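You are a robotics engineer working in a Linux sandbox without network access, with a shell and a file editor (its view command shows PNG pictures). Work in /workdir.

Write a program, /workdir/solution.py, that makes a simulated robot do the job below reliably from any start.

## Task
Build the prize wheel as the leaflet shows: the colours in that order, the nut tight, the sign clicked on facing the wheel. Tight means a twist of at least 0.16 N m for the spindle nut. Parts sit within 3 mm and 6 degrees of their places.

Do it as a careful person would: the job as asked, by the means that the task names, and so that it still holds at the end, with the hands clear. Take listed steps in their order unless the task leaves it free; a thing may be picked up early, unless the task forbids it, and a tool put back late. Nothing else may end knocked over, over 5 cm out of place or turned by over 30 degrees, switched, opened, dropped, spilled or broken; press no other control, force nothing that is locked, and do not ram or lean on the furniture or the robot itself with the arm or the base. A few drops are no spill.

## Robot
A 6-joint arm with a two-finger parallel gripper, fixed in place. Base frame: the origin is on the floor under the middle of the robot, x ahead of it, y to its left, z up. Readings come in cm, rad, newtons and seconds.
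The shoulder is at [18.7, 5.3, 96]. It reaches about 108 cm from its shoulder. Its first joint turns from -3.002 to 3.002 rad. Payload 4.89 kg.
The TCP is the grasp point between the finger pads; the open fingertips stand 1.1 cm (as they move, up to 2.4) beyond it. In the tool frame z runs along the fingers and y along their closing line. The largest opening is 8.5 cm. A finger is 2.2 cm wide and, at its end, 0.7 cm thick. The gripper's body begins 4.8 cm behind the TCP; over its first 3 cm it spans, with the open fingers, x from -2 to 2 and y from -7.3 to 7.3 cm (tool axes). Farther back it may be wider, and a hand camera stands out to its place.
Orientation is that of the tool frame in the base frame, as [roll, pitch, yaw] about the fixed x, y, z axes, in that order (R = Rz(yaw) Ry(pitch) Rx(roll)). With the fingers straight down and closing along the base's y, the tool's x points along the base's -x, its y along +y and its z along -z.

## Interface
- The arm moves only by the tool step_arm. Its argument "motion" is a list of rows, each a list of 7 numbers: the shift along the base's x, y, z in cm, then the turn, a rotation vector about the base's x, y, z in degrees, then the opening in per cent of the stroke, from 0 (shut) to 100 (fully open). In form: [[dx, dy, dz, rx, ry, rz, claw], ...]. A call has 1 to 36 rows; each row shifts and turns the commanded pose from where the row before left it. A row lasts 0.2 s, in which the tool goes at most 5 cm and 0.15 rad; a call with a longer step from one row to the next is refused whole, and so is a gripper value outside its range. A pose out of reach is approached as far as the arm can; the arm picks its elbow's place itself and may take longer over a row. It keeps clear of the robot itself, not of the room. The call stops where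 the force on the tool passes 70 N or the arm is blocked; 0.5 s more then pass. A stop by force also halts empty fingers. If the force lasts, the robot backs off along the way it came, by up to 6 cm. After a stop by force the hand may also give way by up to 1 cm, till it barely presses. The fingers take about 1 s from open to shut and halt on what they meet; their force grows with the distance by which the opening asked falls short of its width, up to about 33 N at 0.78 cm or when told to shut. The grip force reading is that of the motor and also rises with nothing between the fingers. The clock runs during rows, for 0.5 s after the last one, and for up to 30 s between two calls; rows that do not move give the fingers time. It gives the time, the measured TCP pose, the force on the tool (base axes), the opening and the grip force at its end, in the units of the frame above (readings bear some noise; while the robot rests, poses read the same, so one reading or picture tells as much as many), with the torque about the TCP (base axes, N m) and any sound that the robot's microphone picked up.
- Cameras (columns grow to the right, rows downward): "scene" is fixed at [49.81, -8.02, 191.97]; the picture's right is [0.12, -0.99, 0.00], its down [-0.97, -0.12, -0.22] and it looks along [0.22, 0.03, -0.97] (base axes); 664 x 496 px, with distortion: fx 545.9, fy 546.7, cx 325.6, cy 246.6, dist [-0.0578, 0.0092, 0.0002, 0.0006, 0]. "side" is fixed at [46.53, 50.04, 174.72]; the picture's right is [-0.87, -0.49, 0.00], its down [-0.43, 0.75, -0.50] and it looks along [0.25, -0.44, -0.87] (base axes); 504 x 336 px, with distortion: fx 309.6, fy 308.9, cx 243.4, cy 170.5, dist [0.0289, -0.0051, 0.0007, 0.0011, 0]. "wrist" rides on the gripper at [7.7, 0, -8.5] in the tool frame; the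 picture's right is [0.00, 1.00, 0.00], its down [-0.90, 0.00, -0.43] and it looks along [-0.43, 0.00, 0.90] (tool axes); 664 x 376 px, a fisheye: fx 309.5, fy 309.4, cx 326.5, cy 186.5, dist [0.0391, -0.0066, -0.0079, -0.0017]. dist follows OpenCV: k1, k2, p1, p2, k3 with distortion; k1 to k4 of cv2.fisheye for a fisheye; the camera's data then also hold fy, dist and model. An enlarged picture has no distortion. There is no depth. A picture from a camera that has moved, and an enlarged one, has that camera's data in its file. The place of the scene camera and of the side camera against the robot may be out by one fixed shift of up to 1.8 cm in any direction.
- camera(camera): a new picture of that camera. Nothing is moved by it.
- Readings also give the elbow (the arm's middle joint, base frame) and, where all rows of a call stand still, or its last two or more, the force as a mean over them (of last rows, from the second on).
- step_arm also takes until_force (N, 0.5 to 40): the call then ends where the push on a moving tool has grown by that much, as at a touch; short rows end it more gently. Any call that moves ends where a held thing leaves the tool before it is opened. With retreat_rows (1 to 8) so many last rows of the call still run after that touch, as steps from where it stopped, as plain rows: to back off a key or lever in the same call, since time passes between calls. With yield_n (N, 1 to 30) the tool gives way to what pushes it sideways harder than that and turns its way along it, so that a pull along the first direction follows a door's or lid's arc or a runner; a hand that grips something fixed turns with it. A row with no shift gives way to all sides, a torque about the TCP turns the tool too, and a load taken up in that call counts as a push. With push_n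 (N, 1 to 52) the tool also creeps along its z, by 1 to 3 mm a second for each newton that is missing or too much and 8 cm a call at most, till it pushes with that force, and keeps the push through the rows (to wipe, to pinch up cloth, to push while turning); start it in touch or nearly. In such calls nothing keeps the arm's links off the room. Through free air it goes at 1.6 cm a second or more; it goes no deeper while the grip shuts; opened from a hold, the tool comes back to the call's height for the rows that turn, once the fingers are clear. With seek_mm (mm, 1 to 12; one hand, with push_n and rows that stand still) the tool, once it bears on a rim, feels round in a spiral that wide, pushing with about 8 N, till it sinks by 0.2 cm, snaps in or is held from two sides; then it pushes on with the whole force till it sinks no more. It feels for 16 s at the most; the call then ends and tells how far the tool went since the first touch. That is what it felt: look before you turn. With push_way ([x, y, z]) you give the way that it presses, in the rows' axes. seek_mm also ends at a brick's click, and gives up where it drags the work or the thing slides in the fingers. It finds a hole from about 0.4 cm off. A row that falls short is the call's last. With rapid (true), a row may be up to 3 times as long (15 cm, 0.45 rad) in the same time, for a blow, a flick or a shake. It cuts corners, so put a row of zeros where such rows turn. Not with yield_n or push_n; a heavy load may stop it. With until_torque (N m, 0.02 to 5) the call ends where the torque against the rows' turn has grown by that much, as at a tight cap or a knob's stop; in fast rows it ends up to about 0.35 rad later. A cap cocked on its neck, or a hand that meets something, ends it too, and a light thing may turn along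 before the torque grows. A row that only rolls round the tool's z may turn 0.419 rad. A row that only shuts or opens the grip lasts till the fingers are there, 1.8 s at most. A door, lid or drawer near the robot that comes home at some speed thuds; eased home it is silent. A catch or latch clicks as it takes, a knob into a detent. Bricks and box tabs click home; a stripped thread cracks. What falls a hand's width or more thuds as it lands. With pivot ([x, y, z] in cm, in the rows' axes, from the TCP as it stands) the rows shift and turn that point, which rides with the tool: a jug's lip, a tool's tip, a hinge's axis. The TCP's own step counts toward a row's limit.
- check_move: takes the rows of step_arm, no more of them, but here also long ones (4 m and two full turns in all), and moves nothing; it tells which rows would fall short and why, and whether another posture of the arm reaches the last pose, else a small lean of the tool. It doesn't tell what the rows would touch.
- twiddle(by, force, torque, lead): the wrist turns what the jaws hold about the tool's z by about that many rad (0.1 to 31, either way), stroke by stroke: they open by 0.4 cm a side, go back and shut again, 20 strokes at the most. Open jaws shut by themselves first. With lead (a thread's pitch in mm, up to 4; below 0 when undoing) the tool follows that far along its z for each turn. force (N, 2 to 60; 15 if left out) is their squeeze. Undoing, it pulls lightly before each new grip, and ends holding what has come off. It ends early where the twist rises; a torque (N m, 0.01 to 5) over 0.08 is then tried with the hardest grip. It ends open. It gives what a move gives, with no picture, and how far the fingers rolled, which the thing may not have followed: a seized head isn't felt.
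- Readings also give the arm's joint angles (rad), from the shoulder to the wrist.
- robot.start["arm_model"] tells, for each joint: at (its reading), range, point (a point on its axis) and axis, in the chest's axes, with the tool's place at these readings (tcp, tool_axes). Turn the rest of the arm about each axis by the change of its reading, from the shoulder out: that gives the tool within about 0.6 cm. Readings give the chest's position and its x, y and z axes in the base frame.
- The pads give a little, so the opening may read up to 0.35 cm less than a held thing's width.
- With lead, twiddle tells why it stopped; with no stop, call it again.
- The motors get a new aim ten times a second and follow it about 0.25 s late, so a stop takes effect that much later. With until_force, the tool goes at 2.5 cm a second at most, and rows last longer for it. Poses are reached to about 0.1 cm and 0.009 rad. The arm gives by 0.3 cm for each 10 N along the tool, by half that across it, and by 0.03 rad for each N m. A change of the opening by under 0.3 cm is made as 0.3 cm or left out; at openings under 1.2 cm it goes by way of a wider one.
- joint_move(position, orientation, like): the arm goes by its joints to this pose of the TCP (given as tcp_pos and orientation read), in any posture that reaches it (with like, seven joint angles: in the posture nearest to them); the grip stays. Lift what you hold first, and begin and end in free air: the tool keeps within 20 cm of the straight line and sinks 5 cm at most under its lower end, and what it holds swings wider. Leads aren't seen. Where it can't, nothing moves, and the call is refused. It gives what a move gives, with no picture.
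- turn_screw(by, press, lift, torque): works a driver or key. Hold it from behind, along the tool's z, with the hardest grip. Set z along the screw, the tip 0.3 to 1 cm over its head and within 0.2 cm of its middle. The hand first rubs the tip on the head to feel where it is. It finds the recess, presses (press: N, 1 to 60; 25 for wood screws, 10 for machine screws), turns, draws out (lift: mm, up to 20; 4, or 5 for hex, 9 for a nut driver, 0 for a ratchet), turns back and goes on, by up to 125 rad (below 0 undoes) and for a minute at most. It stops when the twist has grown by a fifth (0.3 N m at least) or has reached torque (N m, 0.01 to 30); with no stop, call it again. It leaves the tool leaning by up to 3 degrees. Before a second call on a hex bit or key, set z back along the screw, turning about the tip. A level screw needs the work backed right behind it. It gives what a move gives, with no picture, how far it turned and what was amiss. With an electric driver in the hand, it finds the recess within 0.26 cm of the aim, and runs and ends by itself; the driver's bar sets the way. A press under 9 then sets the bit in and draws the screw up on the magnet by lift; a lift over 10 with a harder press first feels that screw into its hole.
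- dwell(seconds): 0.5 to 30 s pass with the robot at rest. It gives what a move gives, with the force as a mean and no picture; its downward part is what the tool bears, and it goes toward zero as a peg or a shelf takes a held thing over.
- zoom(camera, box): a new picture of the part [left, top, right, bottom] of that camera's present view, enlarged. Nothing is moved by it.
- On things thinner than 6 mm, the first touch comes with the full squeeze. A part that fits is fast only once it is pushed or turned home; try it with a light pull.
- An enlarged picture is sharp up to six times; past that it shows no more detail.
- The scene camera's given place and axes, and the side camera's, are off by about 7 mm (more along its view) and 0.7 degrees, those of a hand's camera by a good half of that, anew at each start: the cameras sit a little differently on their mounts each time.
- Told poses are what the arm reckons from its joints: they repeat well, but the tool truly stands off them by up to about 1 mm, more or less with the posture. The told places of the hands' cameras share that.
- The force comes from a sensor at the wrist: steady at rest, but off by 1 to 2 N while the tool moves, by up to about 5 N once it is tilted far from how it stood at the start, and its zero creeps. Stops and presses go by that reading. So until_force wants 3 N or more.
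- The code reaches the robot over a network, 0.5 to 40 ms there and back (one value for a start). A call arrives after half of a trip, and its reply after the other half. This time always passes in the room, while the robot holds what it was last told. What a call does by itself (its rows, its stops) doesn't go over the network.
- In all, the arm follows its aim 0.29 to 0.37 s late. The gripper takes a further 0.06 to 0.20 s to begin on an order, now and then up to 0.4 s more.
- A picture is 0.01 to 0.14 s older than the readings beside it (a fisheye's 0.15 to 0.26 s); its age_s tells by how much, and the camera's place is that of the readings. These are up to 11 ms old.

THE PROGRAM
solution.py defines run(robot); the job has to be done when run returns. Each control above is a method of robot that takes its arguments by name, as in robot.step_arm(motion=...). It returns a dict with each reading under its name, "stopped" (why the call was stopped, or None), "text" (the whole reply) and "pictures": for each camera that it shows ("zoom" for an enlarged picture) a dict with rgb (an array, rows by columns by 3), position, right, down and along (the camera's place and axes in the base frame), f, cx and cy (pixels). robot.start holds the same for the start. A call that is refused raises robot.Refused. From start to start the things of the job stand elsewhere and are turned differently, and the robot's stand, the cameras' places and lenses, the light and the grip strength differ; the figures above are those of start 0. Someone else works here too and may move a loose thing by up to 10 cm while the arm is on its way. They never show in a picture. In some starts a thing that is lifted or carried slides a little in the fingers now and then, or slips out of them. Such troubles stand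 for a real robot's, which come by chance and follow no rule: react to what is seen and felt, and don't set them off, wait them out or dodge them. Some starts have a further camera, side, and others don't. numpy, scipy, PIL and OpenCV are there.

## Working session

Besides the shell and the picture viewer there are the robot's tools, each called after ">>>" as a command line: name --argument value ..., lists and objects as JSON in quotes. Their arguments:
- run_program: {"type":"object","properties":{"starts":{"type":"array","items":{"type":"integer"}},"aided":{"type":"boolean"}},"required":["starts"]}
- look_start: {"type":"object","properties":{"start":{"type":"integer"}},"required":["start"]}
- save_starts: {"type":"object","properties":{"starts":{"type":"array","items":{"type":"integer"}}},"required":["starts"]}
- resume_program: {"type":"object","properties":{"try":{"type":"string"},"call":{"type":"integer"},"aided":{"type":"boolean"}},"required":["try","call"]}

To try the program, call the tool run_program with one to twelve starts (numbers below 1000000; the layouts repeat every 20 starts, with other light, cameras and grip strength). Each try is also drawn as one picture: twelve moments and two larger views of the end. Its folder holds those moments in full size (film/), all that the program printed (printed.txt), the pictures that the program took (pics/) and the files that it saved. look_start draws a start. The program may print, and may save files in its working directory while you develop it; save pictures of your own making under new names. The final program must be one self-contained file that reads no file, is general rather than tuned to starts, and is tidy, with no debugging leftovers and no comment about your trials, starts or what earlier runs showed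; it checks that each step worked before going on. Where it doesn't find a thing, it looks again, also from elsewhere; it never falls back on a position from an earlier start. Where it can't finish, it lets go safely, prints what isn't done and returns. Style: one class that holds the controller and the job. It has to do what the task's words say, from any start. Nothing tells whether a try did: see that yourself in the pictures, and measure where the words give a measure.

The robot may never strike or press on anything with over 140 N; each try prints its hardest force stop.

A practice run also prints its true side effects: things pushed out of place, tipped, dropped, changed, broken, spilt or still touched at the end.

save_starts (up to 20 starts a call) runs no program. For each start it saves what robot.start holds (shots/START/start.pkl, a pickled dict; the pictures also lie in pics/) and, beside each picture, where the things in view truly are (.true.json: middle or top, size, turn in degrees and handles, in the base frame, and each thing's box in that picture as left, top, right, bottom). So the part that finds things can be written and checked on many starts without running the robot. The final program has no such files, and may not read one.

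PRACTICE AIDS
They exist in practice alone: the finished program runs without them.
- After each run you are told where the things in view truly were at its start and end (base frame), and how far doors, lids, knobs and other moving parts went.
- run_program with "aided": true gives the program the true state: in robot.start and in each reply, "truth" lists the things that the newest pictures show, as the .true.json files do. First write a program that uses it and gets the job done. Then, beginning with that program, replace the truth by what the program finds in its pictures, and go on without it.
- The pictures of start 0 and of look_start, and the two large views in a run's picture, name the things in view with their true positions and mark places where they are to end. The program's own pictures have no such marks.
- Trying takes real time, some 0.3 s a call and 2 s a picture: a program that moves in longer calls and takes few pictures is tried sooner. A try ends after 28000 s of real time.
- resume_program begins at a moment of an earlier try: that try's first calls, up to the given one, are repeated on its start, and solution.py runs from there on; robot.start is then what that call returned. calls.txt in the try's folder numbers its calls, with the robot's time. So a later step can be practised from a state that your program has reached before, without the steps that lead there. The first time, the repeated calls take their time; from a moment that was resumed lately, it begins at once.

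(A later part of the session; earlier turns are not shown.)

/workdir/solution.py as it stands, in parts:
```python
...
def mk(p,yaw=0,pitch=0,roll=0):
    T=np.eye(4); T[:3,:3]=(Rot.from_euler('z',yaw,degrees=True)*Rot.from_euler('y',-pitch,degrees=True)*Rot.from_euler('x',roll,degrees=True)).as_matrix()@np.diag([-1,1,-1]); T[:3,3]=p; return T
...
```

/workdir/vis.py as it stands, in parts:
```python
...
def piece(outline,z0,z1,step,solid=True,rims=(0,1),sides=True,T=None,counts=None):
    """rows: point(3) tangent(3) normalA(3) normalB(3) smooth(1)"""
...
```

```bash
cd /workdir
mkdir -p src; cat > src/10_geometry.py <<'E'
"""Builds the prize wheel that the leaflet shows.

Every part has a 3-D model whose edges are fitted to pictures. A part is found, gripped, measured
again in the fingers, put in its place under force control and then checked by camera.
Lengths are in cm, and poses are 4 x 4 matrices in the base frame unless their name says otherwise.
"""
import itertools

import cv2
import numpy as np
from scipy.optimize import least_squares, linear_sum_assignment
from scipy.spatial.transform import Rotation

X, Y, Z = np.eye(3)
FINGERS_DOWN = np.diag([-1.0, 1.0, -1.0, 1.0])


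# ---------------------------------------------------------------- poses and solids

def frame(place=(0, 0, 0), turn=(0, 0, 0)):
    pose = np.eye(4)
    pose[:3, :3] = cv2.Rodrigues(np.array(turn, float))[0]
    pose[:3, 3] = place
    return pose


def turned(axis, degrees):
    return frame(turn=np.radians(degrees) * axis)


def inverse(pose):
    result = np.eye(4)
    result[:3, :3] = pose[:3, :3].T
    result[:3, 3] = -pose[:3, :3].T @ pose[:3, 3]
    return result


def apply(pose, points):
    return np.asarray(points, float) @ pose[:3, :3].T + pose[:3, 3]


def shifted(pose, by):
    return frame(by) @ pose


def unit(vectors):
    return vectors / np.maximum(np.linalg.norm(vectors, axis=-1, keepdims=True), 1e-12)


def turn_between(first, second):
    """Rotation vector, in base axes, that takes the first pose's axes to the second's."""
    return Rotation.from_matrix(second[:3, :3] @ first[:3, :3].T).as_rotvec()


def angle(first, second):
    return np.degrees(np.arccos(np.clip(first @ second, -1, 1)))


def tilt(pose):
    return angle(pose[:3, 2], Z)


def heading(vector):
    return np.degrees(np.arctan2(vector[1], vector[0]))


def wrapped(degrees, period=360.0):
    return (degrees + period / 2) % period - period / 2


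def nudged(pose, step, pivot):
    """The pose shifted by step[:3] and turned by step[3:] about the pivot."""
    return frame(pivot + step[:3], step[3:]) @ frame(-pivot) @ pose


def aligned(pose, direction, pivot):
    """The pose turned about the pivot, the shortest way, till its z axis has the direction."""
    turn = unit(np.cross(pose[:3, 2], direction)) * np.radians(angle(pose[:3, 2], direction))
    return nudged(pose, np.r_[0, 0, 0, turn], pivot)


def circle(radius, sides=40, at=(0, 0)):
    a = np.arange(sides) * 2 * np.pi / sides
    return np.c_[np.cos(a), np.sin(a)] * radius + at


def rectangle(width, length, at=(0, 0)):
    return np.array([[-width, -length], [width, -length], [width, length], [-width, length]]) / 2 + at


def arc(radius, start, end, count):
    a = np.radians(np.linspace(start, end, count))
    return radius * np.c_[np.cos(a), np.sin(a)]


def prism(outline, low, high, step, rims=(0, 1), sides=True, solid=True, pose=np.eye(4)):
    """A convex prism: samples of its edges, and its faces as planes.

    An edge sample is a row of place, direction and the normals of the two faces that meet there;
    the normals are zero where the edge is sharp, and so shows from every side.
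    """
    corners = np.asarray(outline, float)
    spans = np.roll(corners, -1, 0) - corners
    ends = np.r_[0, np.cumsum(np.linalg.norm(spans, axis=1))]
    along = np.c_[unit(spans), np.zeros(len(spans))]
    normals = np.cross(along, Z)
    count = max(12, int(ends[-1] / step))
    run = (np.arange(count) + 0.5) / count * ends[-1]
    side = np.searchsorted(ends, run) - 1
    rim = corners[side] + along[side, :2] * (run - ends[side])[:, None]
    rows = [np.c_[rim, np.full(count, (low, high)[k]), along[side], np.zeros((count, 6))] for k in rims]
    if sides:
        count = max(1, int((high - low) / step))
        for k, corner in enumerate(corners):
            faces = np.r_[normals[k - 1], normals[k]] * (normals[k - 1] @ normals[k] > 0.85)
            rows += [np.r_[corner, low + (j + 0.5) / count * (high - low), Z, faces][None] for j in range(count)]
    hull = np.vstack([np.c_[corners, np.full(len(corners), z)] for z in (low, high)])
    planes = np.vstack([np.c_[normals, (normals[:, :2] * corners).sum(1)], [0, 0, 1, high], [0, 0, -1, -low]])
    middle = (hull.min(0) + hull.max(0)) / 2
    solids = [(planes, middle, np.linalg.norm(hull - middle, axis=1).max(), hull)] if solid else []
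    return placed({'edges': np.vstack(rows + [np.zeros((0, 12))]), 'solids': solids}, pose)


def line(outline, height, step, pose=np.eye(4)):
    """The edge samples of a flat, closed line such as the rim of a hole."""
    return prism(outline, height, height, step, rims=(1,), sides=False, solid=False, pose=pose)


def placed_solids(solids, pose):
    result = []
    for planes, middle, radius, hull in solids:
        normals = planes[:, :3] @ pose[:3, :3].T
        result.append((np.c_[normals, planes[:, 3] + normals @ pose[:3, 3]], apply(pose, middle), radius,
                       apply(pose, hull)))
    return result


def placed(shape, pose):
    edges = (shape['edges'].reshape(-1, 3) @ pose[:3, :3].T).reshape(-1, 12)
    edges[:, :3] += pose[:3, 3]
    return {'edges': edges, 'solids': placed_solids(shape['solids'], pose)}


def joined(*pieces, **traits):
    solids = [solid for piece in pieces for solid in piece['solids']]
    hull = np.vstack([solid[3] for solid in solids])
    middle = (hull.min(0) + hull.max(0)) / 2
    return dict(edges=np.vstack([piece['edges'] for piece in pieces]), solids=solids, hull=hull, middle=middle,
                radius=np.linalg.norm(hull - middle, axis=1).max(), **traits)


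def distances(points, solids, within):
    """How far each point is from the nearest solid (a lower bound); 'within' where it is farther."""
    result = np.full(len(points), float(within))
    if solids:
        middles, radii = np.array([s[1] for s in solids]), np.array([s[2] for s in solids])
        rough = np.linalg.norm(points[:, None] - middles, axis=2) - radii
        for k in np.flatnonzero(rough.min(0) < within):
            planes = solids[k][0]
            result = np.minimum(result, np.maximum((points @ planes[:, :3].T - planes[:, 3]).max(1), rough[:, k]))
    return result


def ray_misses(points, eye, middles):
    """How far the lines of sight from the eye to the points pass from each of the middles."""
    rays, offsets = points - eye, middles - eye
    lengths = np.linalg.norm(rays, axis=1, keepdims=True)
    along = rays / lengths @ offsets.T
    near = np.clip(along, 0, lengths)
    return np.sqrt(np.maximum((offsets ** 2).sum(1) - 2 * along * near + near ** 2, 0))


def hidden(points, eye, solids, balls=None):
    """Which points lie behind one of the solids or balls, seen from the eye."""
    result = np.zeros(len(points), bool)
    if balls is not None:
        result |= (ray_misses(points, eye, balls[:, :3]) < balls[:, 3] + 0.12).any(1)
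    if solids:
        near = ray_misses(points, eye, np.array([s[1] for s in solids])) < [s[2] for s in solids]
        for k in np.flatnonzero(near.any(0)):
            planes, rows = solids[k][0], np.flatnonzero(near[:, k] & ~result)
            height = points[rows] @ planes[:, :3].T - planes[:, 3] + 0.03
            drop = height - (planes[:, :3] @ eye - planes[:, 3] + 0.03)
            crossing = height / np.where(np.abs(drop) < 1e-9, 1e-9, drop)
            enters = np.where(drop > -1e-9, crossing, 0).max(1, initial=0)
            result[rows] = enters < np.where(drop <= -1e-9, crossing, 1).min(1, initial=1)
    return result


E
cat > src/20_models.py <<'E'
# ---------------------------------------------------------------- the kit and the hand

# Each part's own frame stands as it does in the finished wheel: z up, y from the spindle to the post.
# rests: the turns in which a part can lie. period: the turn about z after which it looks the same.
# spots: points on its surface that show its colour.
UPRIGHT = np.eye(4)
RIM = joined(prism(circle(10.0, 96), 0, 1.12, 0.5, rims=(), sides=False), line(circle(10.0, 96), 1.17, 0.4),
             line(circle(9.58, 96), 1.17, 0.5))
SHAPES = {
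    'foot': joined(
        prism(np.vstack([arc(8.36, 136.3, 403.7, 50), [[1.96, 14.15], [-1.96, 14.15]]]), 0, 1.25, 0.4, sides=False),
        prism(circle(0.59, 24), 1.25, 6.42, 0.15), prism(circle(0.4, 24), 6.6, 7.7, 0.1, rims=()),
        line(circle(0.29), 7.82, 0.15), prism(rectangle(2.78, 2.78, (0, 12.34)), 1.25, 3.22, 0.2),
        line(rectangle(1.65, 1.65, (0, 12.34)), 3.22, 0.2),
        rests=[UPRIGHT], period=360, spots=circle(5.0, 12)[:, [0, 1, 0]] * [1, 1, 0] + 1.25 * Z),
    'wheel': joined(
        RIM, prism(circle(1.6), 1.12, 2.97, 0.2, rims=(1,)), line(circle(0.61), 2.97, 0.15),
        *[line(rectangle(0.24, 7.6, (0, 5.6)), 1.12, 0.5, turned(Z, 22.5 + 45 * k)) for k in range(8)],
        rests=[UPRIGHT], period=45, spots=np.c_[circle(6.0, 8), np.full(8, 1.13)]),
    'collar': joined(
        prism(circle(1.594), 0, 1.6, 0.1), line(circle(0.63), 0, 0.1), line(circle(0.63), 1.6, 0.1),
        rests=[UPRIGHT, turned(X, 90)], period=0,
        spots=np.vstack([np.c_[circle(r, 12), np.full(12, z)] for r, z in ((1.1, 0), (1.6, 0.8), (1.1, 1.6))])),
    'cover': joined(
        prism(circle(2.494, 64), 0, 2.0, 0.14), line(circle(0.63), 2.0, 0.08),
        rests=[UPRIGHT, turned(X, 90)], period=0,
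        spots=np.vstack([np.c_[circle(r, 12), np.full(12, z)] for r, z in ((2.5, 1.0), (1.6, 2.0))])),
    'nut': joined(
        prism(circle(1.402, 12), 0.4, 1.5, 0.08), prism(circle(0.8, 24), 0, 0.4, 0.08, rims=(0,)),
        line(circle(0.43), 0, 0.08), line(circle(0.43), 1.5, 0.08),
        rests=[UPRIGHT, turned(X, 90) @ turned(Z, 15)], period=30,
        spots=np.vstack([np.c_[circle(r, 12), np.full(12, z)] for r, z in ((1.1, 0.4), (1.4, 0.95), (0.9, 1.5))])),
    'post': joined(
        prism(rectangle(1.555, 1.555), 0, 5.97, 0.15), prism(rectangle(0.957, 0.957), 5.97, 8.55, 0.1),
        rests=[UPRIGHT, turned(X, 90)], period=90,
        spots=np.vstack([np.c_[circle(0.79, 4), np.full(4, z)] for z in (2.5, 4.0, 5.5)] + [8.55 * Z])),
    'arrow': joined(
        prism(rectangle(2.42, 2.42), 0, 1.17, 0.12), line(rectangle(1.05, 1.05), 1.17, 0.1),
        prism([[0, -5.145], [1.197, -1.21], [-1.197, -1.21]], 0, 1.15, 0.12),
        rests=[UPRIGHT], period=360,
        spots=np.array([[x, y, z] for x, y in ((-0.85, 0), (0.85, 0), (0, 0.85), (0, -1.8), (0, -2.6), (0, -3.4))
                        for z in (0, 1.17)])),
    'sign': joined(
        prism(rectangle(2.42, 2.42), 0.02, 1.97, 0.15), prism(rectangle(6.945, 0.555), 2.0, 5.95, 0.15),
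        rests=[UPRIGHT, turned(X, 103)], period=360,
        spots=np.array([[x, y, z] for x in (-3.1, -2.6, 2.6, 3.1) for y, z in ((-0.28, 4.6), (0.28, 4.6), (0, 5.95))]
                       + [[x, y, 1.97] for x in (-0.7, 0.7) for y in (-0.8, 0.8)])),
    'wedge': joined(
        prism(np.vstack([[[-0.557, 1.86], [0.557, 1.86]], arc(9.345, 68.71, 111.29, 12)]), 0, 0.84, 0.15),
        prism(circle(0.594, 24, (0, 7.78)), 0.84, 2.63, 0.15, rims=(0,)), line(circle(0.455, 24, (0, 7.78)), 2.78, 0.15),
        rests=[UPRIGHT], period=360,
        spots=np.array([[x * side, y, z] for x, y in ((0.3, 2.6), (0.5, 3.4), (0.3, 4.2), (2.2, 7.6), (2.5, 8.3),
                                                      (1.6, 8.5)) for side in (-1, 1) for z in (0, 0.84)])),
    'board': joined(prism(rectangle(29.2, 23.5), 0, 0.9, 0.5, rims=(1,), sides=False),
                    rests=[UPRIGHT], period=180, spots=np.c_[rectangle(27, 21.5), np.full(4, 0.9)]),
    'leaflet': joined(
        prism(rectangle(41.6, 30.0, (0, 15.0)), -0.3, 0, 0.8, rims=(1,), sides=False),
        *[line(rectangle(9.9, 8.6, (x, y)), 0, 1.2) for x in (-15.0, -4.97, 5.07, 15.1) for y in (5.1, 13.85, 22.6)],
        line(circle(2.84, at=(15.2, 3.96)), 0, 0.3),
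        rests=[turned(X, 60.75)], period=360, spots=np.c_[np.linspace(2, 19, 8), np.full(8, 28.5), np.zeros(8)]),
}
RACK = (prism(rectangle(2.7, 2.7, (-8.35, -9.65)), 0.9, 2.45, 1)['solids']
        + prism(circle(0.5, 8, (13.35, 8.45)), 0.9, 2.5, 1)['solids'])
LEAFLET_PROP = prism([[-0.5, 30.0], [-0.5, 0.0], [26.0, 14.6]], -21, 21, 9, pose=turned(Y, 90))['solids']
COLOUR_DISC = np.array([15.2, 3.96, 0])

WEDGES = ('red', 'orange', 'yellow', 'green', 'blue', 'pink', 'white', 'black')
STROKE = 8.5


def shape_of(name):
    return SHAPES['wedge' if name in WEDGES else name.split()[-1]]


def fingertip(gap):
    """How far the fingertips stand beyond the TCP at this opening."""
    return float(np.interp(gap, (0, 2.1, 3.46, 5.13, 6.84, 8.5), (2.42, 2.39, 2.29, 2.05, 1.69, 1.1)))


def hand_balls(gap):
    """The hand as balls (x, y, z, radius) in the tool frame; the fingers' pads come first."""
    tip, half = fingertip(gap), gap / 2
    balls = [(x, side * (half + 0.35), tip - back, 0.35) for back in np.arange(0.35, 3.7, 0.55)
             for x in (-0.75, -0.25, 0.25, 0.75) for side in (-1, 1)]
    for side in (-1, 1):
        balls += [(x, side * (half + out), tip - back, radius) for x in (-0.45, 0.45)
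                  for out, back, radius in ((0.6, 1.9, 0.55), (0.8, 2.7, 0.7), (1.1, 3.6, 0.9), (1.4, 4.7, 1.2))]
        balls += [(0, side * (half + 1.5), tip - 6.0, 1.7), (0, side * (half / 2 + 3.0), -6.4, 2.1),
                  (0, side * 4.8, -8.6, 2.4), (0, side * 2.0, -6.9, 2.2)]
    balls += [(0, 0, -9.5, 4.0), (0, 0, -14.0, 4.6), (0, 0, -19.0, 4.8)]
    return np.array(balls)


CAMERA_BALLS = np.array([(x, y, z, 2.0) for x, z in ((8.5, -9.6), (5.5, -11.0)) for y in (-2.6, 0, 2.6)])


E
cat > src/30_vision.py <<'E'
# ---------------------------------------------------------------- pictures

def make_view(picture, camera, white, balls=None):
    """An enlarged picture with the camera's pose, the colour of the bare table and the hand in it."""
    return dict(image=cv2.GaussianBlur(picture['rgb'].astype(np.float32), (0, 0), 0.8), f=picture['f'],
                centre=np.array([picture['cx'], picture['cy']]), camera=camera, white=white, balls=balls)


def camera_pose(picture):
    pose = np.eye(4)
    axes = np.c_[picture['right'], picture['down'], picture['along']]
    pose[:3, :3], pose[:3, 3] = Rotation.from_matrix(axes).as_matrix(), picture['position']
    return pose


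def project(view, points):
    local = (points - view['camera'][:3, 3]) @ view['camera'][:3, :3]
    return local[..., :2] / np.maximum(local[..., 2:], 0.1) * view['f'] + view['centre']


def inside(view, pixels, margin=3):
    return ((pixels > margin) & (pixels < np.array(view['image'].shape[1::-1]) - 1 - margin)).all(-1)


def sample(image, pixels):
    pixels = pixels.astype(np.float32)
    return cv2.remap(image, pixels[..., 0], pixels[..., 1], cv2.INTER_LINEAR, borderMode=cv2.BORDER_REPLICATE)


def seen_edges(shape, pose, view, others=(), whole=False):
    """Places and directions of the edge samples that the view should show."""
    eye, edges = view['camera'][:3, 3], shape['edges']
    own_eye = apply(inverse(pose), eye)
    sight = own_eye - edges[:, :3]
    edges = edges[(sight * edges[:, 6:9]).sum(1) * (sight * edges[:, 9:]).sum(1) <= 0]
    edges = edges[~hidden(edges[:, :3], own_eye, shape['solids'])]
    points, directions = apply(pose, edges[:, :3]), edges[:, 3:6] @ pose[:3, :3].T
    if whole:
        return points, directions
    shown = inside(view, project(view, points)) & ~hidden(points, eye, others, view['balls'])
    return points[shown], directions[shown]


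def steps_across(view, pixels, normals, reach):
    """Offsets and strengths (0 to 1) of the four clearest steps of colour on each line."""
    offsets = np.arange(-reach - 2, reach + 3)
    lines = pixels[:, None] + offsets[:, None] * normals[:, None]
    sideways = normals[:, None, ::-1] * [1, -1]
    profile = np.mean([sample(view['image'], lines + k * sideways) for k in (-4, -2, 0, 2, 4)], 0) + 12
    slope = np.linalg.norm(profile[:, 2:] - profile[:, :-2], axis=2)
    contrast = slope[:, 1:-1] / np.linalg.norm(cv2.blur(profile, (5, 1))[:, 2:-2], axis=2)
    peaks = contrast * ((slope[:, 1:-1] >= slope[:, :-2]) & (slope[:, 1:-1] > slope[:, 2:]))
    best, rows = np.argsort(-peaks, axis=1)[:, :4], np.arange(len(pixels))[:, None]
    before, top, after = (slope[rows, best + k] for k in range(3))
    exact = np.clip(0.5 * (before - after) / np.minimum(before - 2 * top + after, -1e-6), -0.5, 0.5)
    return best - reach + exact, np.clip((peaks[rows, best] - 0.012) / 0.05, 0, 1)


def measure_edges(shape, pose, view, others, pivot, blur):
    """For each edge sample in view: how a step of the pose moves it, and the picture's edges near it."""
    points, directions = seen_edges(shape, pose, view, others)
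    if len(points) < 8:
        return None
    pixels = project(view, points)
    normals = unit(project(view, points + 0.01 * directions) - pixels)[:, ::-1] * [1, -1]
    axes = view['camera'][:3, :3]
    scales = view['f'] / ((points - view['camera'][:3, 3]) @ axes[:, 2])
    slant = -(normals * (pixels - view['centre'])).sum(1) / view['f']
    gradient = np.c_[normals, slant] @ axes.T * scales[:, None]
    scale = np.median(scales)
    width = max(blur * scale, 0.8)
    offsets, strengths = steps_across(view, pixels, normals, int(2.5 * width) + 3)
    return np.c_[gradient, np.cross(points - pivot, gradient)], offsets, strengths, width, scale


def fit(shape, pose, views, freedom, blur=0.2, others=()):
    """Fits a shape's edges to the views, from a pose about twice 'blur' off at most.

    freedom: how far the pose may be off sideways, in height (cm), in tilt and in turn (degrees).
    Returns the pose, the share of its edges that each view confirms, and the fit's information matrix.
    """
    side, height, lean, turn = freedom
    prior = np.diag(np.r_[side, side, height, np.radians([lean, lean, turn])] ** -2.0)
    total, information = np.zeros(6), prior
    for blur in np.geomspace(blur, 0.02, 2 + int(2.2 * np.log(blur / 0.02))):
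        pivot = apply(pose, shape['middle'])
        measured = [measure_edges(shape, pose, view, others, pivot, blur) for view in views]
        step = np.zeros(6)
        for _ in range(6):
            information, pull = prior.copy(), -prior @ total
            for jacobian, offsets, strengths, width, scale in filter(None, measured):
                weights = strengths * np.exp(-0.5 * ((offsets - (jacobian @ step)[:, None]) / width) ** 2)
                weights /= (weights.sum(1, keepdims=True) + 0.15) * ((0.04 * scale) ** 2 + width ** 2)
                information += jacobian.T @ (jacobian * weights.sum(1)[:, None])
                pull += jacobian.T @ (weights * offsets).sum(1)
            step = np.linalg.solve(information, pull)
        pose, total = nudged(pose, step, pivot), total + step
    support = np.zeros(len(views))
    for k, found in enumerate(measured):
        if found:
            jacobian, offsets, strengths, _, scale = found
            close = np.exp(-0.5 * ((offsets - (jacobian @ step)[:, None]) / max(0.035 * scale, 1.0)) ** 2)
            support[k] = (np.sqrt(strengths) * close).max(1).sum() / max(len(offsets), 40)
    return pose, support, information


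def tone(rgb, white):
    """Colour as red against green, yellow against blue, and lightness, all against the bare table."""
    red, green, blue = np.moveaxis((rgb + 4.0) / (white + 4.0), -1, 0)
    total = red + green + blue
    return np.stack([(red - green) / total, (red + green - 2 * blue) / total / 2, np.log(total / 3)], -1)


def colour_at(view, points, solids=()):
    """The median colour of those points that the view shows, or None."""
    pixels = project(view, points)
    shown = inside(view, pixels) & ~hidden(points, view['camera'][:3, 3], solids, view['balls'])
    return np.median(sample(view['image'], pixels[shown][None])[0], axis=0) if shown.any() else None


def resting(shape, rest, spot, yaw):
    """The pose of a shape that lies in this rest with its middle above the spot."""
    pose = turned(Z, yaw) @ rest
    return shifted(pose, spot - np.r_[apply(pose, shape['middle'])[:2], apply(pose, shape['hull'])[:, 2].min()])


def search(shape, view, spot, half, likeness=None, count=2):
    """Likely poses, best first, of a shape that rests within 'half' of the spot; each with a score.

    The view is flattened onto the table, and the directions of the shape's edges are slid over it.
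    likeness tells from a picture where the shape's colour is.
    """
    cell = float(np.clip(shape['radius'] / 28, 0.1, 0.4))
    level = spot[2] + min(1.0, shape['middle'][2] * 2)
    eye = view['camera'][:3, 3]
    templates = []
    for k, rest in enumerate(shape['rests']):
        period = shape['period'] if tilt(rest) < 1 else 360
        for yaw in np.arange(0, max(period, 1), 7.5 if shape['radius'] > 6 else 15 if shape['radius'] < 3 else 10):
            pose = resting(shape, rest, spot, yaw)
            points, directions = seen_edges(shape, pose, view, whole=True)
            spots = apply(pose, shape['spots'])
            spots = spots[~hidden(spots, eye, placed_solids(shape['solids'], pose))]
            flat = [((eye + (p - eye) * (level - eye[2]) / (p[:, 2:] - eye[2])) - spot)[:, :2] / cell
                    for p in (points, points + 0.01 * directions, spots)]
            if len(points) and len(spots):
                templates.append((pose, flat[0], unit(flat[1] - flat[0]), flat[2]))
    if not templates:
        return []
    border = int(min(max(np.abs(t[1]).max() for t in templates), 120)) + 2
    size = int(half / cell)
    grid = np.arange(-size - border, size + border + 1) * cell
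    ground = np.stack([*np.meshgrid(spot[0] + grid, spot[1] + grid), np.full((len(grid),) * 2, level)], -1)
    pixels = project(view, ground)
    blur = 0.4 * cell * view['f'] / np.linalg.norm(spot - eye)
    flat = sample(cv2.GaussianBlur(view['image'], (0, 0), blur) if blur > 0.7 else view['image'], pixels)
    shown = inside(view, pixels).astype(np.float32)
    light = np.linalg.norm(cv2.blur(flat, (3, 3)) + 12, axis=2, keepdims=True)
    across, down = (cv2.Sobel(flat, -1, k, 1 - k, scale=0.25) / light for k in (1, 0))
    moments = [cv2.GaussianBlur(m.sum(2) * shown, (0, 0), 1.1)
               for m in (down ** 2 - across ** 2, -2 * across * down, down ** 2 + across ** 2)]
    colour = shown * (likeness(flat) if likeness else 0)
    field = np.dstack([moments[0] / (moments[2] + 0.0012), moments[1] / (moments[2] + 0.0012), colour])
    found = []
    for pose, points, along, spots in templates:
        template = np.zeros((2 * border + 1, 2 * border + 1, 3), np.float32)
        layers = ((points, along[:, 0] ** 2 - along[:, 1] ** 2), (points, 2 * along[:, 0] * along[:, 1]), (spots, 0.5))
        for k, (where, value) in enumerate(layers):
            columns, rows = np.clip(np.rint(where).astype(int) + border, 0, 2 * border).T
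            np.add.at(template[..., k], (rows, columns), value / len(where))
        scores = cv2.matchTemplate(field.astype(np.float32), template, cv2.TM_CCORR)
        for _ in range(count):
            _, score, _, at = cv2.minMaxLoc(scores)
            found.append((score, shifted(pose, np.r_[(np.array(at) - size) * cell, 0])))
            cv2.circle(scores, at, int(0.6 * shape['radius'] / cell), -1, -1)
    return sorted(found, key=lambda entry: -entry[0])


def distinct(found, shape, count, degrees=25):
    """The first few of the scored poses that aren't near copies of an earlier one."""
    kept = []
    for entry in found:
        middle = apply(entry[1], shape['middle'])
        if not any(np.linalg.norm(middle - apply(other[1], shape['middle'])) < max(1.0, 0.25 * shape['radius'])
                   and mismatch(shape, entry[1], other[1])[1] < degrees for other in kept):
            kept.append(entry)
            if len(kept) == count:
                break
    return kept


def mismatch(shape, pose, goal):
    """How far a pose is from the goal in cm and in degrees, but for turns that leave the shape the same."""
    distance = np.linalg.norm(apply(pose, shape['middle']) - apply(goal, shape['middle']))
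    lean = angle(pose[:3, 2], goal[:3, 2])
    if not shape['period']:
        return distance, lean
    turn = heading((inverse(goal) @ aligned(pose, goal[:3, 2], pose[:3, 3]))[:3, 0])
    return distance, max(lean, abs(wrapped(turn, shape['period'])))


E
cat > src/40_arm.py <<'E'
class PrizeWheelBuilder:
    """Controls the robot and does the job."""

    def __init__(self, robot):
        self.robot = robot
        self.reading = robot.start
        self.aim = self.tool()
        self.claw = 100.0
        self.table = 75.0
        self.poses = {}
        self.seats = {}
        self.fixtures = []
        self.held = None
        self.grasp = None
        self.white = {'scene': np.full(3, 128.0), 'wrist': np.full(3, 128.0)}
        self.mount = inverse(self.aim) @ camera_pose(robot.start['pictures']['wrist'])
        self.lens_error = {'scene': np.eye(4), 'wrist': np.eye(4)}
        arm = robot.start['arm_model']
        points, axes = np.array(arm['point']), np.array(arm['axis'])
        self.limits = np.array(arm['range'])[[0, 1, 3, 4, 5, 6]]
        self.shoulder = points[0] + robot.start['chest position']
        self.links = [np.linalg.norm(np.cross(points[b] - points[a], axes[1])) for a, b in ((1, 3), (3, 4), (4, 6))]
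        self.links[2] = abs((points[6] - points[4]) @ axes[5])
        self.side_offset = (points[6] - points[0]) @ axes[1]
        self.hand_length = (arm['tcp'] - points[5]) @ axes[6]

    # ------------------------------------------------------------ where things are

    def where(self, name):
        if name == self.held:
            return self.tool() @ inverse(self.grasp)
        if name in self.seats:
            carrier, seat = self.seats[name]
            return self.where(carrier) @ seat
        return self.poses[name]

    def middle(self, name):
        return apply(self.where(name), shape_of(name)['middle'])

    def solids(self, without=()):
        """Everything that is known to stand on the table."""
        result = list(self.fixtures)
        for name in self.poses:
            if name != self.held and name not in without:
                own = shape_of(name)['solids'] + (LEAFLET_PROP if name == 'leaflet' else [])
                result += placed_solids(own, self.where(name))
        return result

    # ------------------------------------------------------------ the arm

    def tool(self):
        pose = frame(self.reading['tcp_pos'])
        pose[:3, :3] = Rotation.from_euler('xyz', self.reading['orientation']).as_matrix()
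        return pose

    def gap(self):
        return self.reading['finger_gap']

    def posture(self, pose, slack=0.0):
        """Joint angles for a tool pose and the arm's wrist as balls, or None out of easy reach."""
        upper, fore, link = self.links
        wrist = pose[:3, 3] - self.hand_length * pose[:3, 2] - self.shoulder
        if np.hypot(*wrist[:2]) < self.side_offset + 5:
            return None
        swing = np.arctan2(wrist[1], wrist[0]) - np.arcsin(self.side_offset / np.hypot(*wrist[:2]))
        plane = frame(turn=swing * Z)
        rest = (plane.T @ pose @ FINGERS_DOWN)[:3, :3]
        pitch, lean, roll = np.arctan2(rest[0, 2], rest[2, 2]), -np.arcsin(rest[1, 2]), np.arctan2(rest[1, 0], rest[1, 1])
        ahead, left = plane[:3, 0], plane[:3, 1]
        bend = wrist - link * (np.cos(pitch) * ahead - np.sin(pitch) * Z)
        out, up = bend @ ahead, bend[2]
        cosine = (out ** 2 + up ** 2 - upper ** 2 - fore ** 2) / (2 * upper * fore)
        if abs(cosine) > np.cos(0.26 - slack) or abs(lean) > 1.2:
            return None
        elbow = np.arccos(cosine)
        lift = np.arctan2(out, up) - np.arctan2(fore * np.sin(elbow), upper + fore * cosine)
        joints = np.array([swing, lift, elbow, lift + elbow - pitch, np.pi / 2 - lean, -roll])
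        if (np.abs(joints - self.limits.mean(1)) > np.ptp(self.limits, axis=1) / 2 - 0.15 + slack).any():
            return None
        end = bend - self.side_offset * left
        back = -(np.sin(lift + elbow) * ahead + np.cos(lift + elbow) * Z)
        middles = np.array([wrist, wrist - 2 * pose[:3, 2], bend, (bend + end) / 2, end, end + 9 * back, end + 18 * back])
        return joints, np.c_[middles + self.shoulder, np.full(len(middles), 6.0)]

    @staticmethod
    def orientation(joints):
        """The tool's axes at these joint angles."""
        swing, lift, elbow, bend, lean, roll = joints
        return (frame(turn=swing * Z) @ frame(turn=(lift + elbow - bend) * Y) @ frame(turn=(np.pi / 2 - lean) * X)
                @ frame(turn=-roll * Z) @ FINGERS_DOWN)

    def clearance(self, pose, gap, solids, slack=0.0, load=None):
        """The room round the hand, the arm and a load at a tool pose; -9 out of reach."""
        posture = self.posture(pose, slack)
        if posture is None:
            return -9.0
        balls = np.vstack([hand_balls(gap), CAMERA_BALLS] + ([] if load is None else [load]))
        balls[:, :3] = apply(pose, balls[:, :3])
        balls = np.vstack([balls, posture[1]])
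        room = np.minimum(distances(balls[:, :3], solids, 9), balls[:, 2] - self.table)
        return (room - balls[:, 3] - 0.5 * (balls[:, 3] > 1.8)).min()

    def note(self, reply):
        self.reading = reply
        return reply

    def move(self, poses, pace=4.5, rest=2, **options):
        """Moves the tool straight from pose to pose, at most 'pace' cm a row. Returns why it stopped early."""
        rows, aims = [], [self.aim]
        for pose in poses:
            start = aims[-1]
            shift, turn = pose[:3, 3] - start[:3, 3], turn_between(start, pose)
            count = int(np.ceil(max(np.linalg.norm(shift) / pace, np.linalg.norm(turn) / min(0.14, 0.1 * pace), 1e-9)))
            rows += [[*(shift / count), *np.degrees(turn / count), self.claw]] * count
            aims += [nudged(start, np.r_[shift, turn] * (k + 1) / count, start[:3, 3]) for k in range(count)]
        rows += [[0, 0, 0, 0, 0, 0, self.claw]] * rest
        for first in range(0, len(rows), 36):
            motion = [[float(value) for value in row] for row in rows[first:first + 36]]
            stopped = self.note(self.robot.step_arm(motion=motion, **options))['stopped']
            if stopped:
                self.aim = self.tool()
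                return stopped
        self.aim = aims[-1]
        if np.linalg.norm(self.aim[:3, 3] - self.reading['tcp_pos']) > 1.5 or 'push_n' in options:
            self.aim = self.tool()
        return None

    def set_gap(self, gap):
        self.claw = float(np.clip(100 * gap / STROKE, 0, 100))
        self.move([], rest=1)

    def between(self, first, second):
        """Poses on the straight line between two, turning the way that the wrist's joints allow."""
        ends = [self.posture(pose, 0.2) for pose in (first, second)]
        if None in ends:
            return None
        shift, change = second[:3, 3] - first[:3, 3], ends[1][0] - ends[0][0]
        turn = np.abs([change[0] - change[5], change[1] + change[2] - change[3], change[4]]).sum()
        count = int(np.ceil(max(np.linalg.norm(shift) / 2.2, turn / 0.13, 1e-9)))
        return [shifted(self.orientation(ends[0][0] + change * part), first[:3, 3] + shift * part)
                for part in np.arange(1, count + 1) / count]

    def load_balls(self):
        """The held part as balls in the tool frame."""
        if not self.held:
            return None
        shape = shape_of(self.held)
        grid = np.array(list(itertools.product(*[np.linspace(low, high, 2 + int((high - low) / 1.1)) for low, high
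                                                 in zip(shape['hull'].min(0), shape['hull'].max(0))])))
        points = np.vstack([grid[distances(grid, shape['solids'], 1) < 0.3], shape['hull'][::3]])
        return np.c_[apply(inverse(self.grasp), points), np.zeros(len(points))]

    def route(self, goal):
        """The lowest clear way to a tool pose as a list of poses, or None."""
        solids, load, gap = self.solids(), self.load_balls(), self.gap()
        needs = [min(1.3, self.clearance(pose, gap, solids, 0.2, load) - 0.15) for pose in (self.aim, goal)]
        top = max(self.aim[2, 3], goal[2, 3])
        ways = sorted(itertools.product((None, 0, 1.5, 3, 5, 8, 12, 18, 26), (0, 4, 12, 24)),
                      key=lambda way: -1 + way[1] * 99 if way[0] is None else way[0] + 0.4 * way[1])
        for rise, tuck in ways:
            corners = [self.aim, goal]
            if rise is not None:
                for k, pose in enumerate((self.aim, goal)):
                    outward = (pose[:3, 3] - self.shoulder) * [1, 1, 0]
                    inward = -unit(outward) * np.clip(np.linalg.norm(outward) - 48, 0, tuck)
                    corners.insert(k + 1, shifted(pose, inward + (top + rise - pose[2, 3]) * Z))
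            legs = [self.between(a, b) for a, b in zip(corners, corners[1:])]
            if None in legs:
                continue
            path = sum(legs, [])
            for pose in path[::4] + path:
                need = min([1.3] + [least + 0.25 * max(np.linalg.norm(pose[:3, 3] - end[:3, 3]) - 3, 0)
                                    for least, end in zip(needs, (self.aim, goal))])
                if self.clearance(pose, gap, solids, 0.1, load) < need:
                    break
            else:
                return path
        return None

    def travel(self, goal, rest=3):
        """Goes to a tool pose through free air."""
        path = self.route(goal)
        if path is None:
            raise RuntimeError('there is no clear way for the arm')
        stopped = self.move(path, rest=rest)
        if stopped:
            raise RuntimeError(f'the arm was {stopped}')

    # ------------------------------------------------------------ the cameras

    def wrist_camera(self, pose):
        return pose @ self.mount @ self.lens_error['wrist']

    def snapshot(self, spot, radius):
        """An enlarged wrist picture of the ball round the spot."""
        lens = self.robot.start['pictures']['wrist']
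        local = apply(inverse(self.wrist_camera(self.tool())), spot)
        off_axis = np.arctan2(np.hypot(*local[:2]), local[2])
        middle = unit(local[:2]) * lens['f'] * off_axis * (1 + lens['dist'][0] * off_axis ** 2) + [lens['cx'], lens['cy']]
        half = np.clip(lens['f'] * np.arcsin(min(radius / np.linalg.norm(local), 0.7)), 50, None)
        size = np.array(lens['rgb'].shape[1::-1])
        middle = np.clip(middle, 20, size - 20)
        box = np.r_[np.maximum(middle - half, 0), np.minimum(middle + half, size)]
        picture = self.robot.zoom(camera='wrist', box=[int(value) for value in box])['pictures']['zoom']
        tool = camera_pose(picture) @ inverse(self.mount)
        balls = hand_balls(self.gap())
        balls[:, :3] = apply(tool, balls[:, :3])
        return dict(make_view(picture, self.wrist_camera(tool), self.white['wrist'], balls), tool=tool)

    def look_at(self, spot, radius, distance, pitch=-12, yaw=0):
        """Takes the wrist camera to about this distance from the spot and returns its picture.

        At a pitch of -12 degrees the camera looks straight down; yaw counts from the way outward.
        """
        solids, load = self.solids(), self.load_balls()
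        sight = self.mount[:3, :3] @ [0, -np.sin(0.23), np.cos(0.23)]
        options = itertools.product((0, 10, 20, 30, 42, 55), (0, -25, 25, -55, 55, -90, 90), (1, 1.25, 1.6))
        for lean, swing, far in sorted(options, key=lambda o: o[0] + 0.4 * abs(o[1]) + 50 * o[2]):
            pose = turned(Z, heading(spot - self.shoulder) + yaw + swing) @ turned(Y, -pitch - lean) @ FINGERS_DOWN
            pose[:3, 3] = spot - pose[:3, :3] @ (far * distance * sight + self.mount[:3, 3])
            tall = [solid for solid in solids if solid[2] > 20 and np.linalg.norm(solid[1] - spot) > 1]
            if (self.clearance(pose, self.gap(), solids, load=load) > 1.5
                    and not hidden(spot[None] + 1.5 * Z, self.wrist_camera(pose)[:3, 3], tall)[0] and self.route(pose)):
                self.travel(pose)
                return self.snapshot(spot, radius)
        raise RuntimeError('there is no place to look from')

    def overview(self):
        """Swings the arm aside and joins enlarged pictures of the scene camera into one view."""
        side = 1 if self.aim[1, 3] > 25 else -1
        self.travel(turned(Z, side * 78) @ shifted(FINGERS_DOWN, [46, 0, self.table + 36]), rest=0)
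        lens = self.robot.start['pictures']['scene']
        size, scale = np.array(lens['rgb'].shape[1::-1]), 2.8
        whole = dict(rgb=None, f=lens['f'] * scale, cx=(lens['cx'] + 20) * scale, cy=(lens['cy'] + 20) * scale)
        canvas = np.zeros((*((size[::-1] + 40) * scale).astype(int), 3), np.uint8)
        for corner in itertools.product(range(3), repeat=2):
            box = np.r_[np.maximum(size * corner / 3 - 8, 0), np.minimum(size * (np.array(corner) + 1) / 3 + 8, size)]
            tile = self.robot.zoom(camera='scene', box=[int(value) for value in box])['pictures']['zoom']
            ratio = whole['f'] / tile['f']
            warp = np.array([[ratio, 0, whole['cx'] - ratio * tile['cx']], [0, ratio, whole['cy'] - ratio * tile['cy']]])
            cv2.warpAffine(tile['rgb'], warp, canvas.shape[1::-1], canvas, cv2.INTER_LINEAR, cv2.BORDER_TRANSPARENT)
        return make_view(dict(whole, rgb=canvas), self.lens_error['scene'] @ camera_pose(lens), self.white['scene'])

E
cat > collect.py <<'E'

import pickle
TN={'prize wheel foot':'foot','spinning wheel':'wheel','bearing collar':'collar','hub cover':'cover','spindle nut':'nut','pointer post':'post','pointer arrow':'arrow','prize wheel sign':'sign',**{c+' prize wedge':c for c in WEDGES}}
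def pack(v): return dict(v,image=cv2.imencode('.png',np.clip(v['image']+.5,0,255).astype(np.uint8))[1])
def run(robot):
    b=PrizeWheelBuilder(robot); out={}
    print(b.links,b.side_offset,b.hand_length,b.shoulder,b.posture(b.aim)[0],robot.start['joint angles'])
    tr={TN[t['name']]:t for t in robot.start['truth']}; out['truth']=tr; out['mount']=b.mount
    for n,t in tr.items(): b.poses[n]=frame(t['centre'])@turned(Z,t['yaw'])@turned(X,t['tilt'] if t['tilt']>60 else 0)@frame(-shape_of(n)['middle'])
    w=tr['wheel']['centre']
    b.poses['leaflet']=frame([w[0]+17,w[1]-30,75.2])@turned(Z,-90)@turned(X,60.75)
    out['scene']=pack(b.overview())
    out['cal']=[]
    for pitch,yaw in ((-12,0),(18,0),(12,-75),(-25,-80),(-25,80),(12,75)):
        out['cal'].append(pack(b.look_at(b.middle('wheel'),11.5,27,pitch,yaw)))
    for n in tr:
        if n=='wheel': continue
        r=shape_of(n)['radius']
        try:
            out[n]=[pack(b.look_at(b.middle(n)+[.5,-.5,0],r+3,max(22,2.3*r),-12)),pack(b.look_at(b.middle(n),r+1.2,max(19,2.3*r),18))]
        except RuntimeError as e: print(n,e)
    out['leaflet']=pack(b.look_at(apply(b.poses['leaflet'],[0,15,0]),26,48,25))
    pickle.dump(out,open('data.pkl','wb'))
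E
cat src/*.py collect.py > solution.py
```

```text
(no output)
```

>>> run_program --starts '[0]' --aided true

```text
start 0: the program ran to its end; ended at 141 s after 87 calls; force stops 0; side effects: none; picture: runs/007_start0/film.png
truly, at the start (base frame, cm): prize wheel foot middle [79.9, -1.4, 78.9], turned -88.0 degrees; bearing collar middle [59.4, 31.1, 76.3], turned -130.0 degrees; spinning wheel middle [78.3, 24.7, 77.4], turned -90.0 degrees; red prize wedge middle [75.0, -41.0, 77.3], turned -96.0 degrees; white prize wedge middle [86.4, -23.0, 77.1], turned -59.0 degrees; blue prize wedge middle [65.2, -36.2, 77.3], turned -90.0 degrees; yellow prize wedge middle [85.2, -44.1, 77.3], turned -90.0 degrees; green prize wedge middle [72.0, -54.7, 76.4], turned -111.0 degrees; pink prize wedge middle [85.2, -36.2, 77.3], turned -90.0 degrees; black prize wedge middle [75.1, -24.5, 77.3], turned -148.0 degrees; orange prize wedge middle [65.2, -28.3, 77.3], turned -90.0 degrees; hub cover middle [75.4, 47.1, 76.0], turned 43.0 degrees; pointer post middle [67.0, 16.4, 80.2], turned -90.0 degrees; pointer arrow middle [68.7, -15.5, 75.6], turned 98.0 degrees; spindle nut middle [61.1, 4.3, 75.7], turned -71.0 degrees; prize wheel sign middle [99.3, 35.2, 76.0], turned 123.0 degrees
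truly, at the end (base frame, cm): prize wheel foot middle [79.9, -1.4, 78.9], turned -88.0 degrees; bearing collar middle [59.4, 31.1, 76.3], turned -130.0 degrees; spinning wheel middle [78.3, 24.7, 77.4], turned -90.0 degrees; red prize wedge middle [75.0, -41.0, 77.3], turned -96.0 degrees; white prize wedge middle [86.4, -23.0, 77.1], turned -59.0 degrees; blue prize wedge middle [65.2, -36.2, 77.3], turned -90.0 degrees; yellow prize wedge middle [85.2, -44.1, 77.3], turned -90.0 degrees; green prize wedge middle [72.0, -54.7, 76.4], turned -111.0 degrees; pink prize wedge middle [85.2, -36.2, 77.3], turned -90.0 degrees; black prize wedge middle [75.1, -24.5, 77.3], turned -148.0 degrees; orange prize wedge middle [65.2, -28.3, 77.3], turned -90.0 degrees; hub cover middle [75.4, 47.1, 76.0], turned 43.0 degrees; pointer post middle [67.0, 16.4, 80.2], turned -90.0 degrees; pointer arrow middle [68.7, -15.5, 75.6], turned 98.0 degrees; spindle nut middle [61.1, 4.3, 75.7], turned -71.0 degrees; prize wheel sign middle [99.3, 35.2, 76.0], turned 123.0 degrees
[np.float64(42.50378117079875), np.float64(39.200072042810206), np.float64(9.998832)] 13.399567 24.198694 [ 6.    0.   95.98] [-1.17746274 -0.03870487  1.7520623   1.71298125  1.57064005 -1.17705543] [-1.176, -0.038, 0.0, 1.752, 1.714, 1.571, -1.178]
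```

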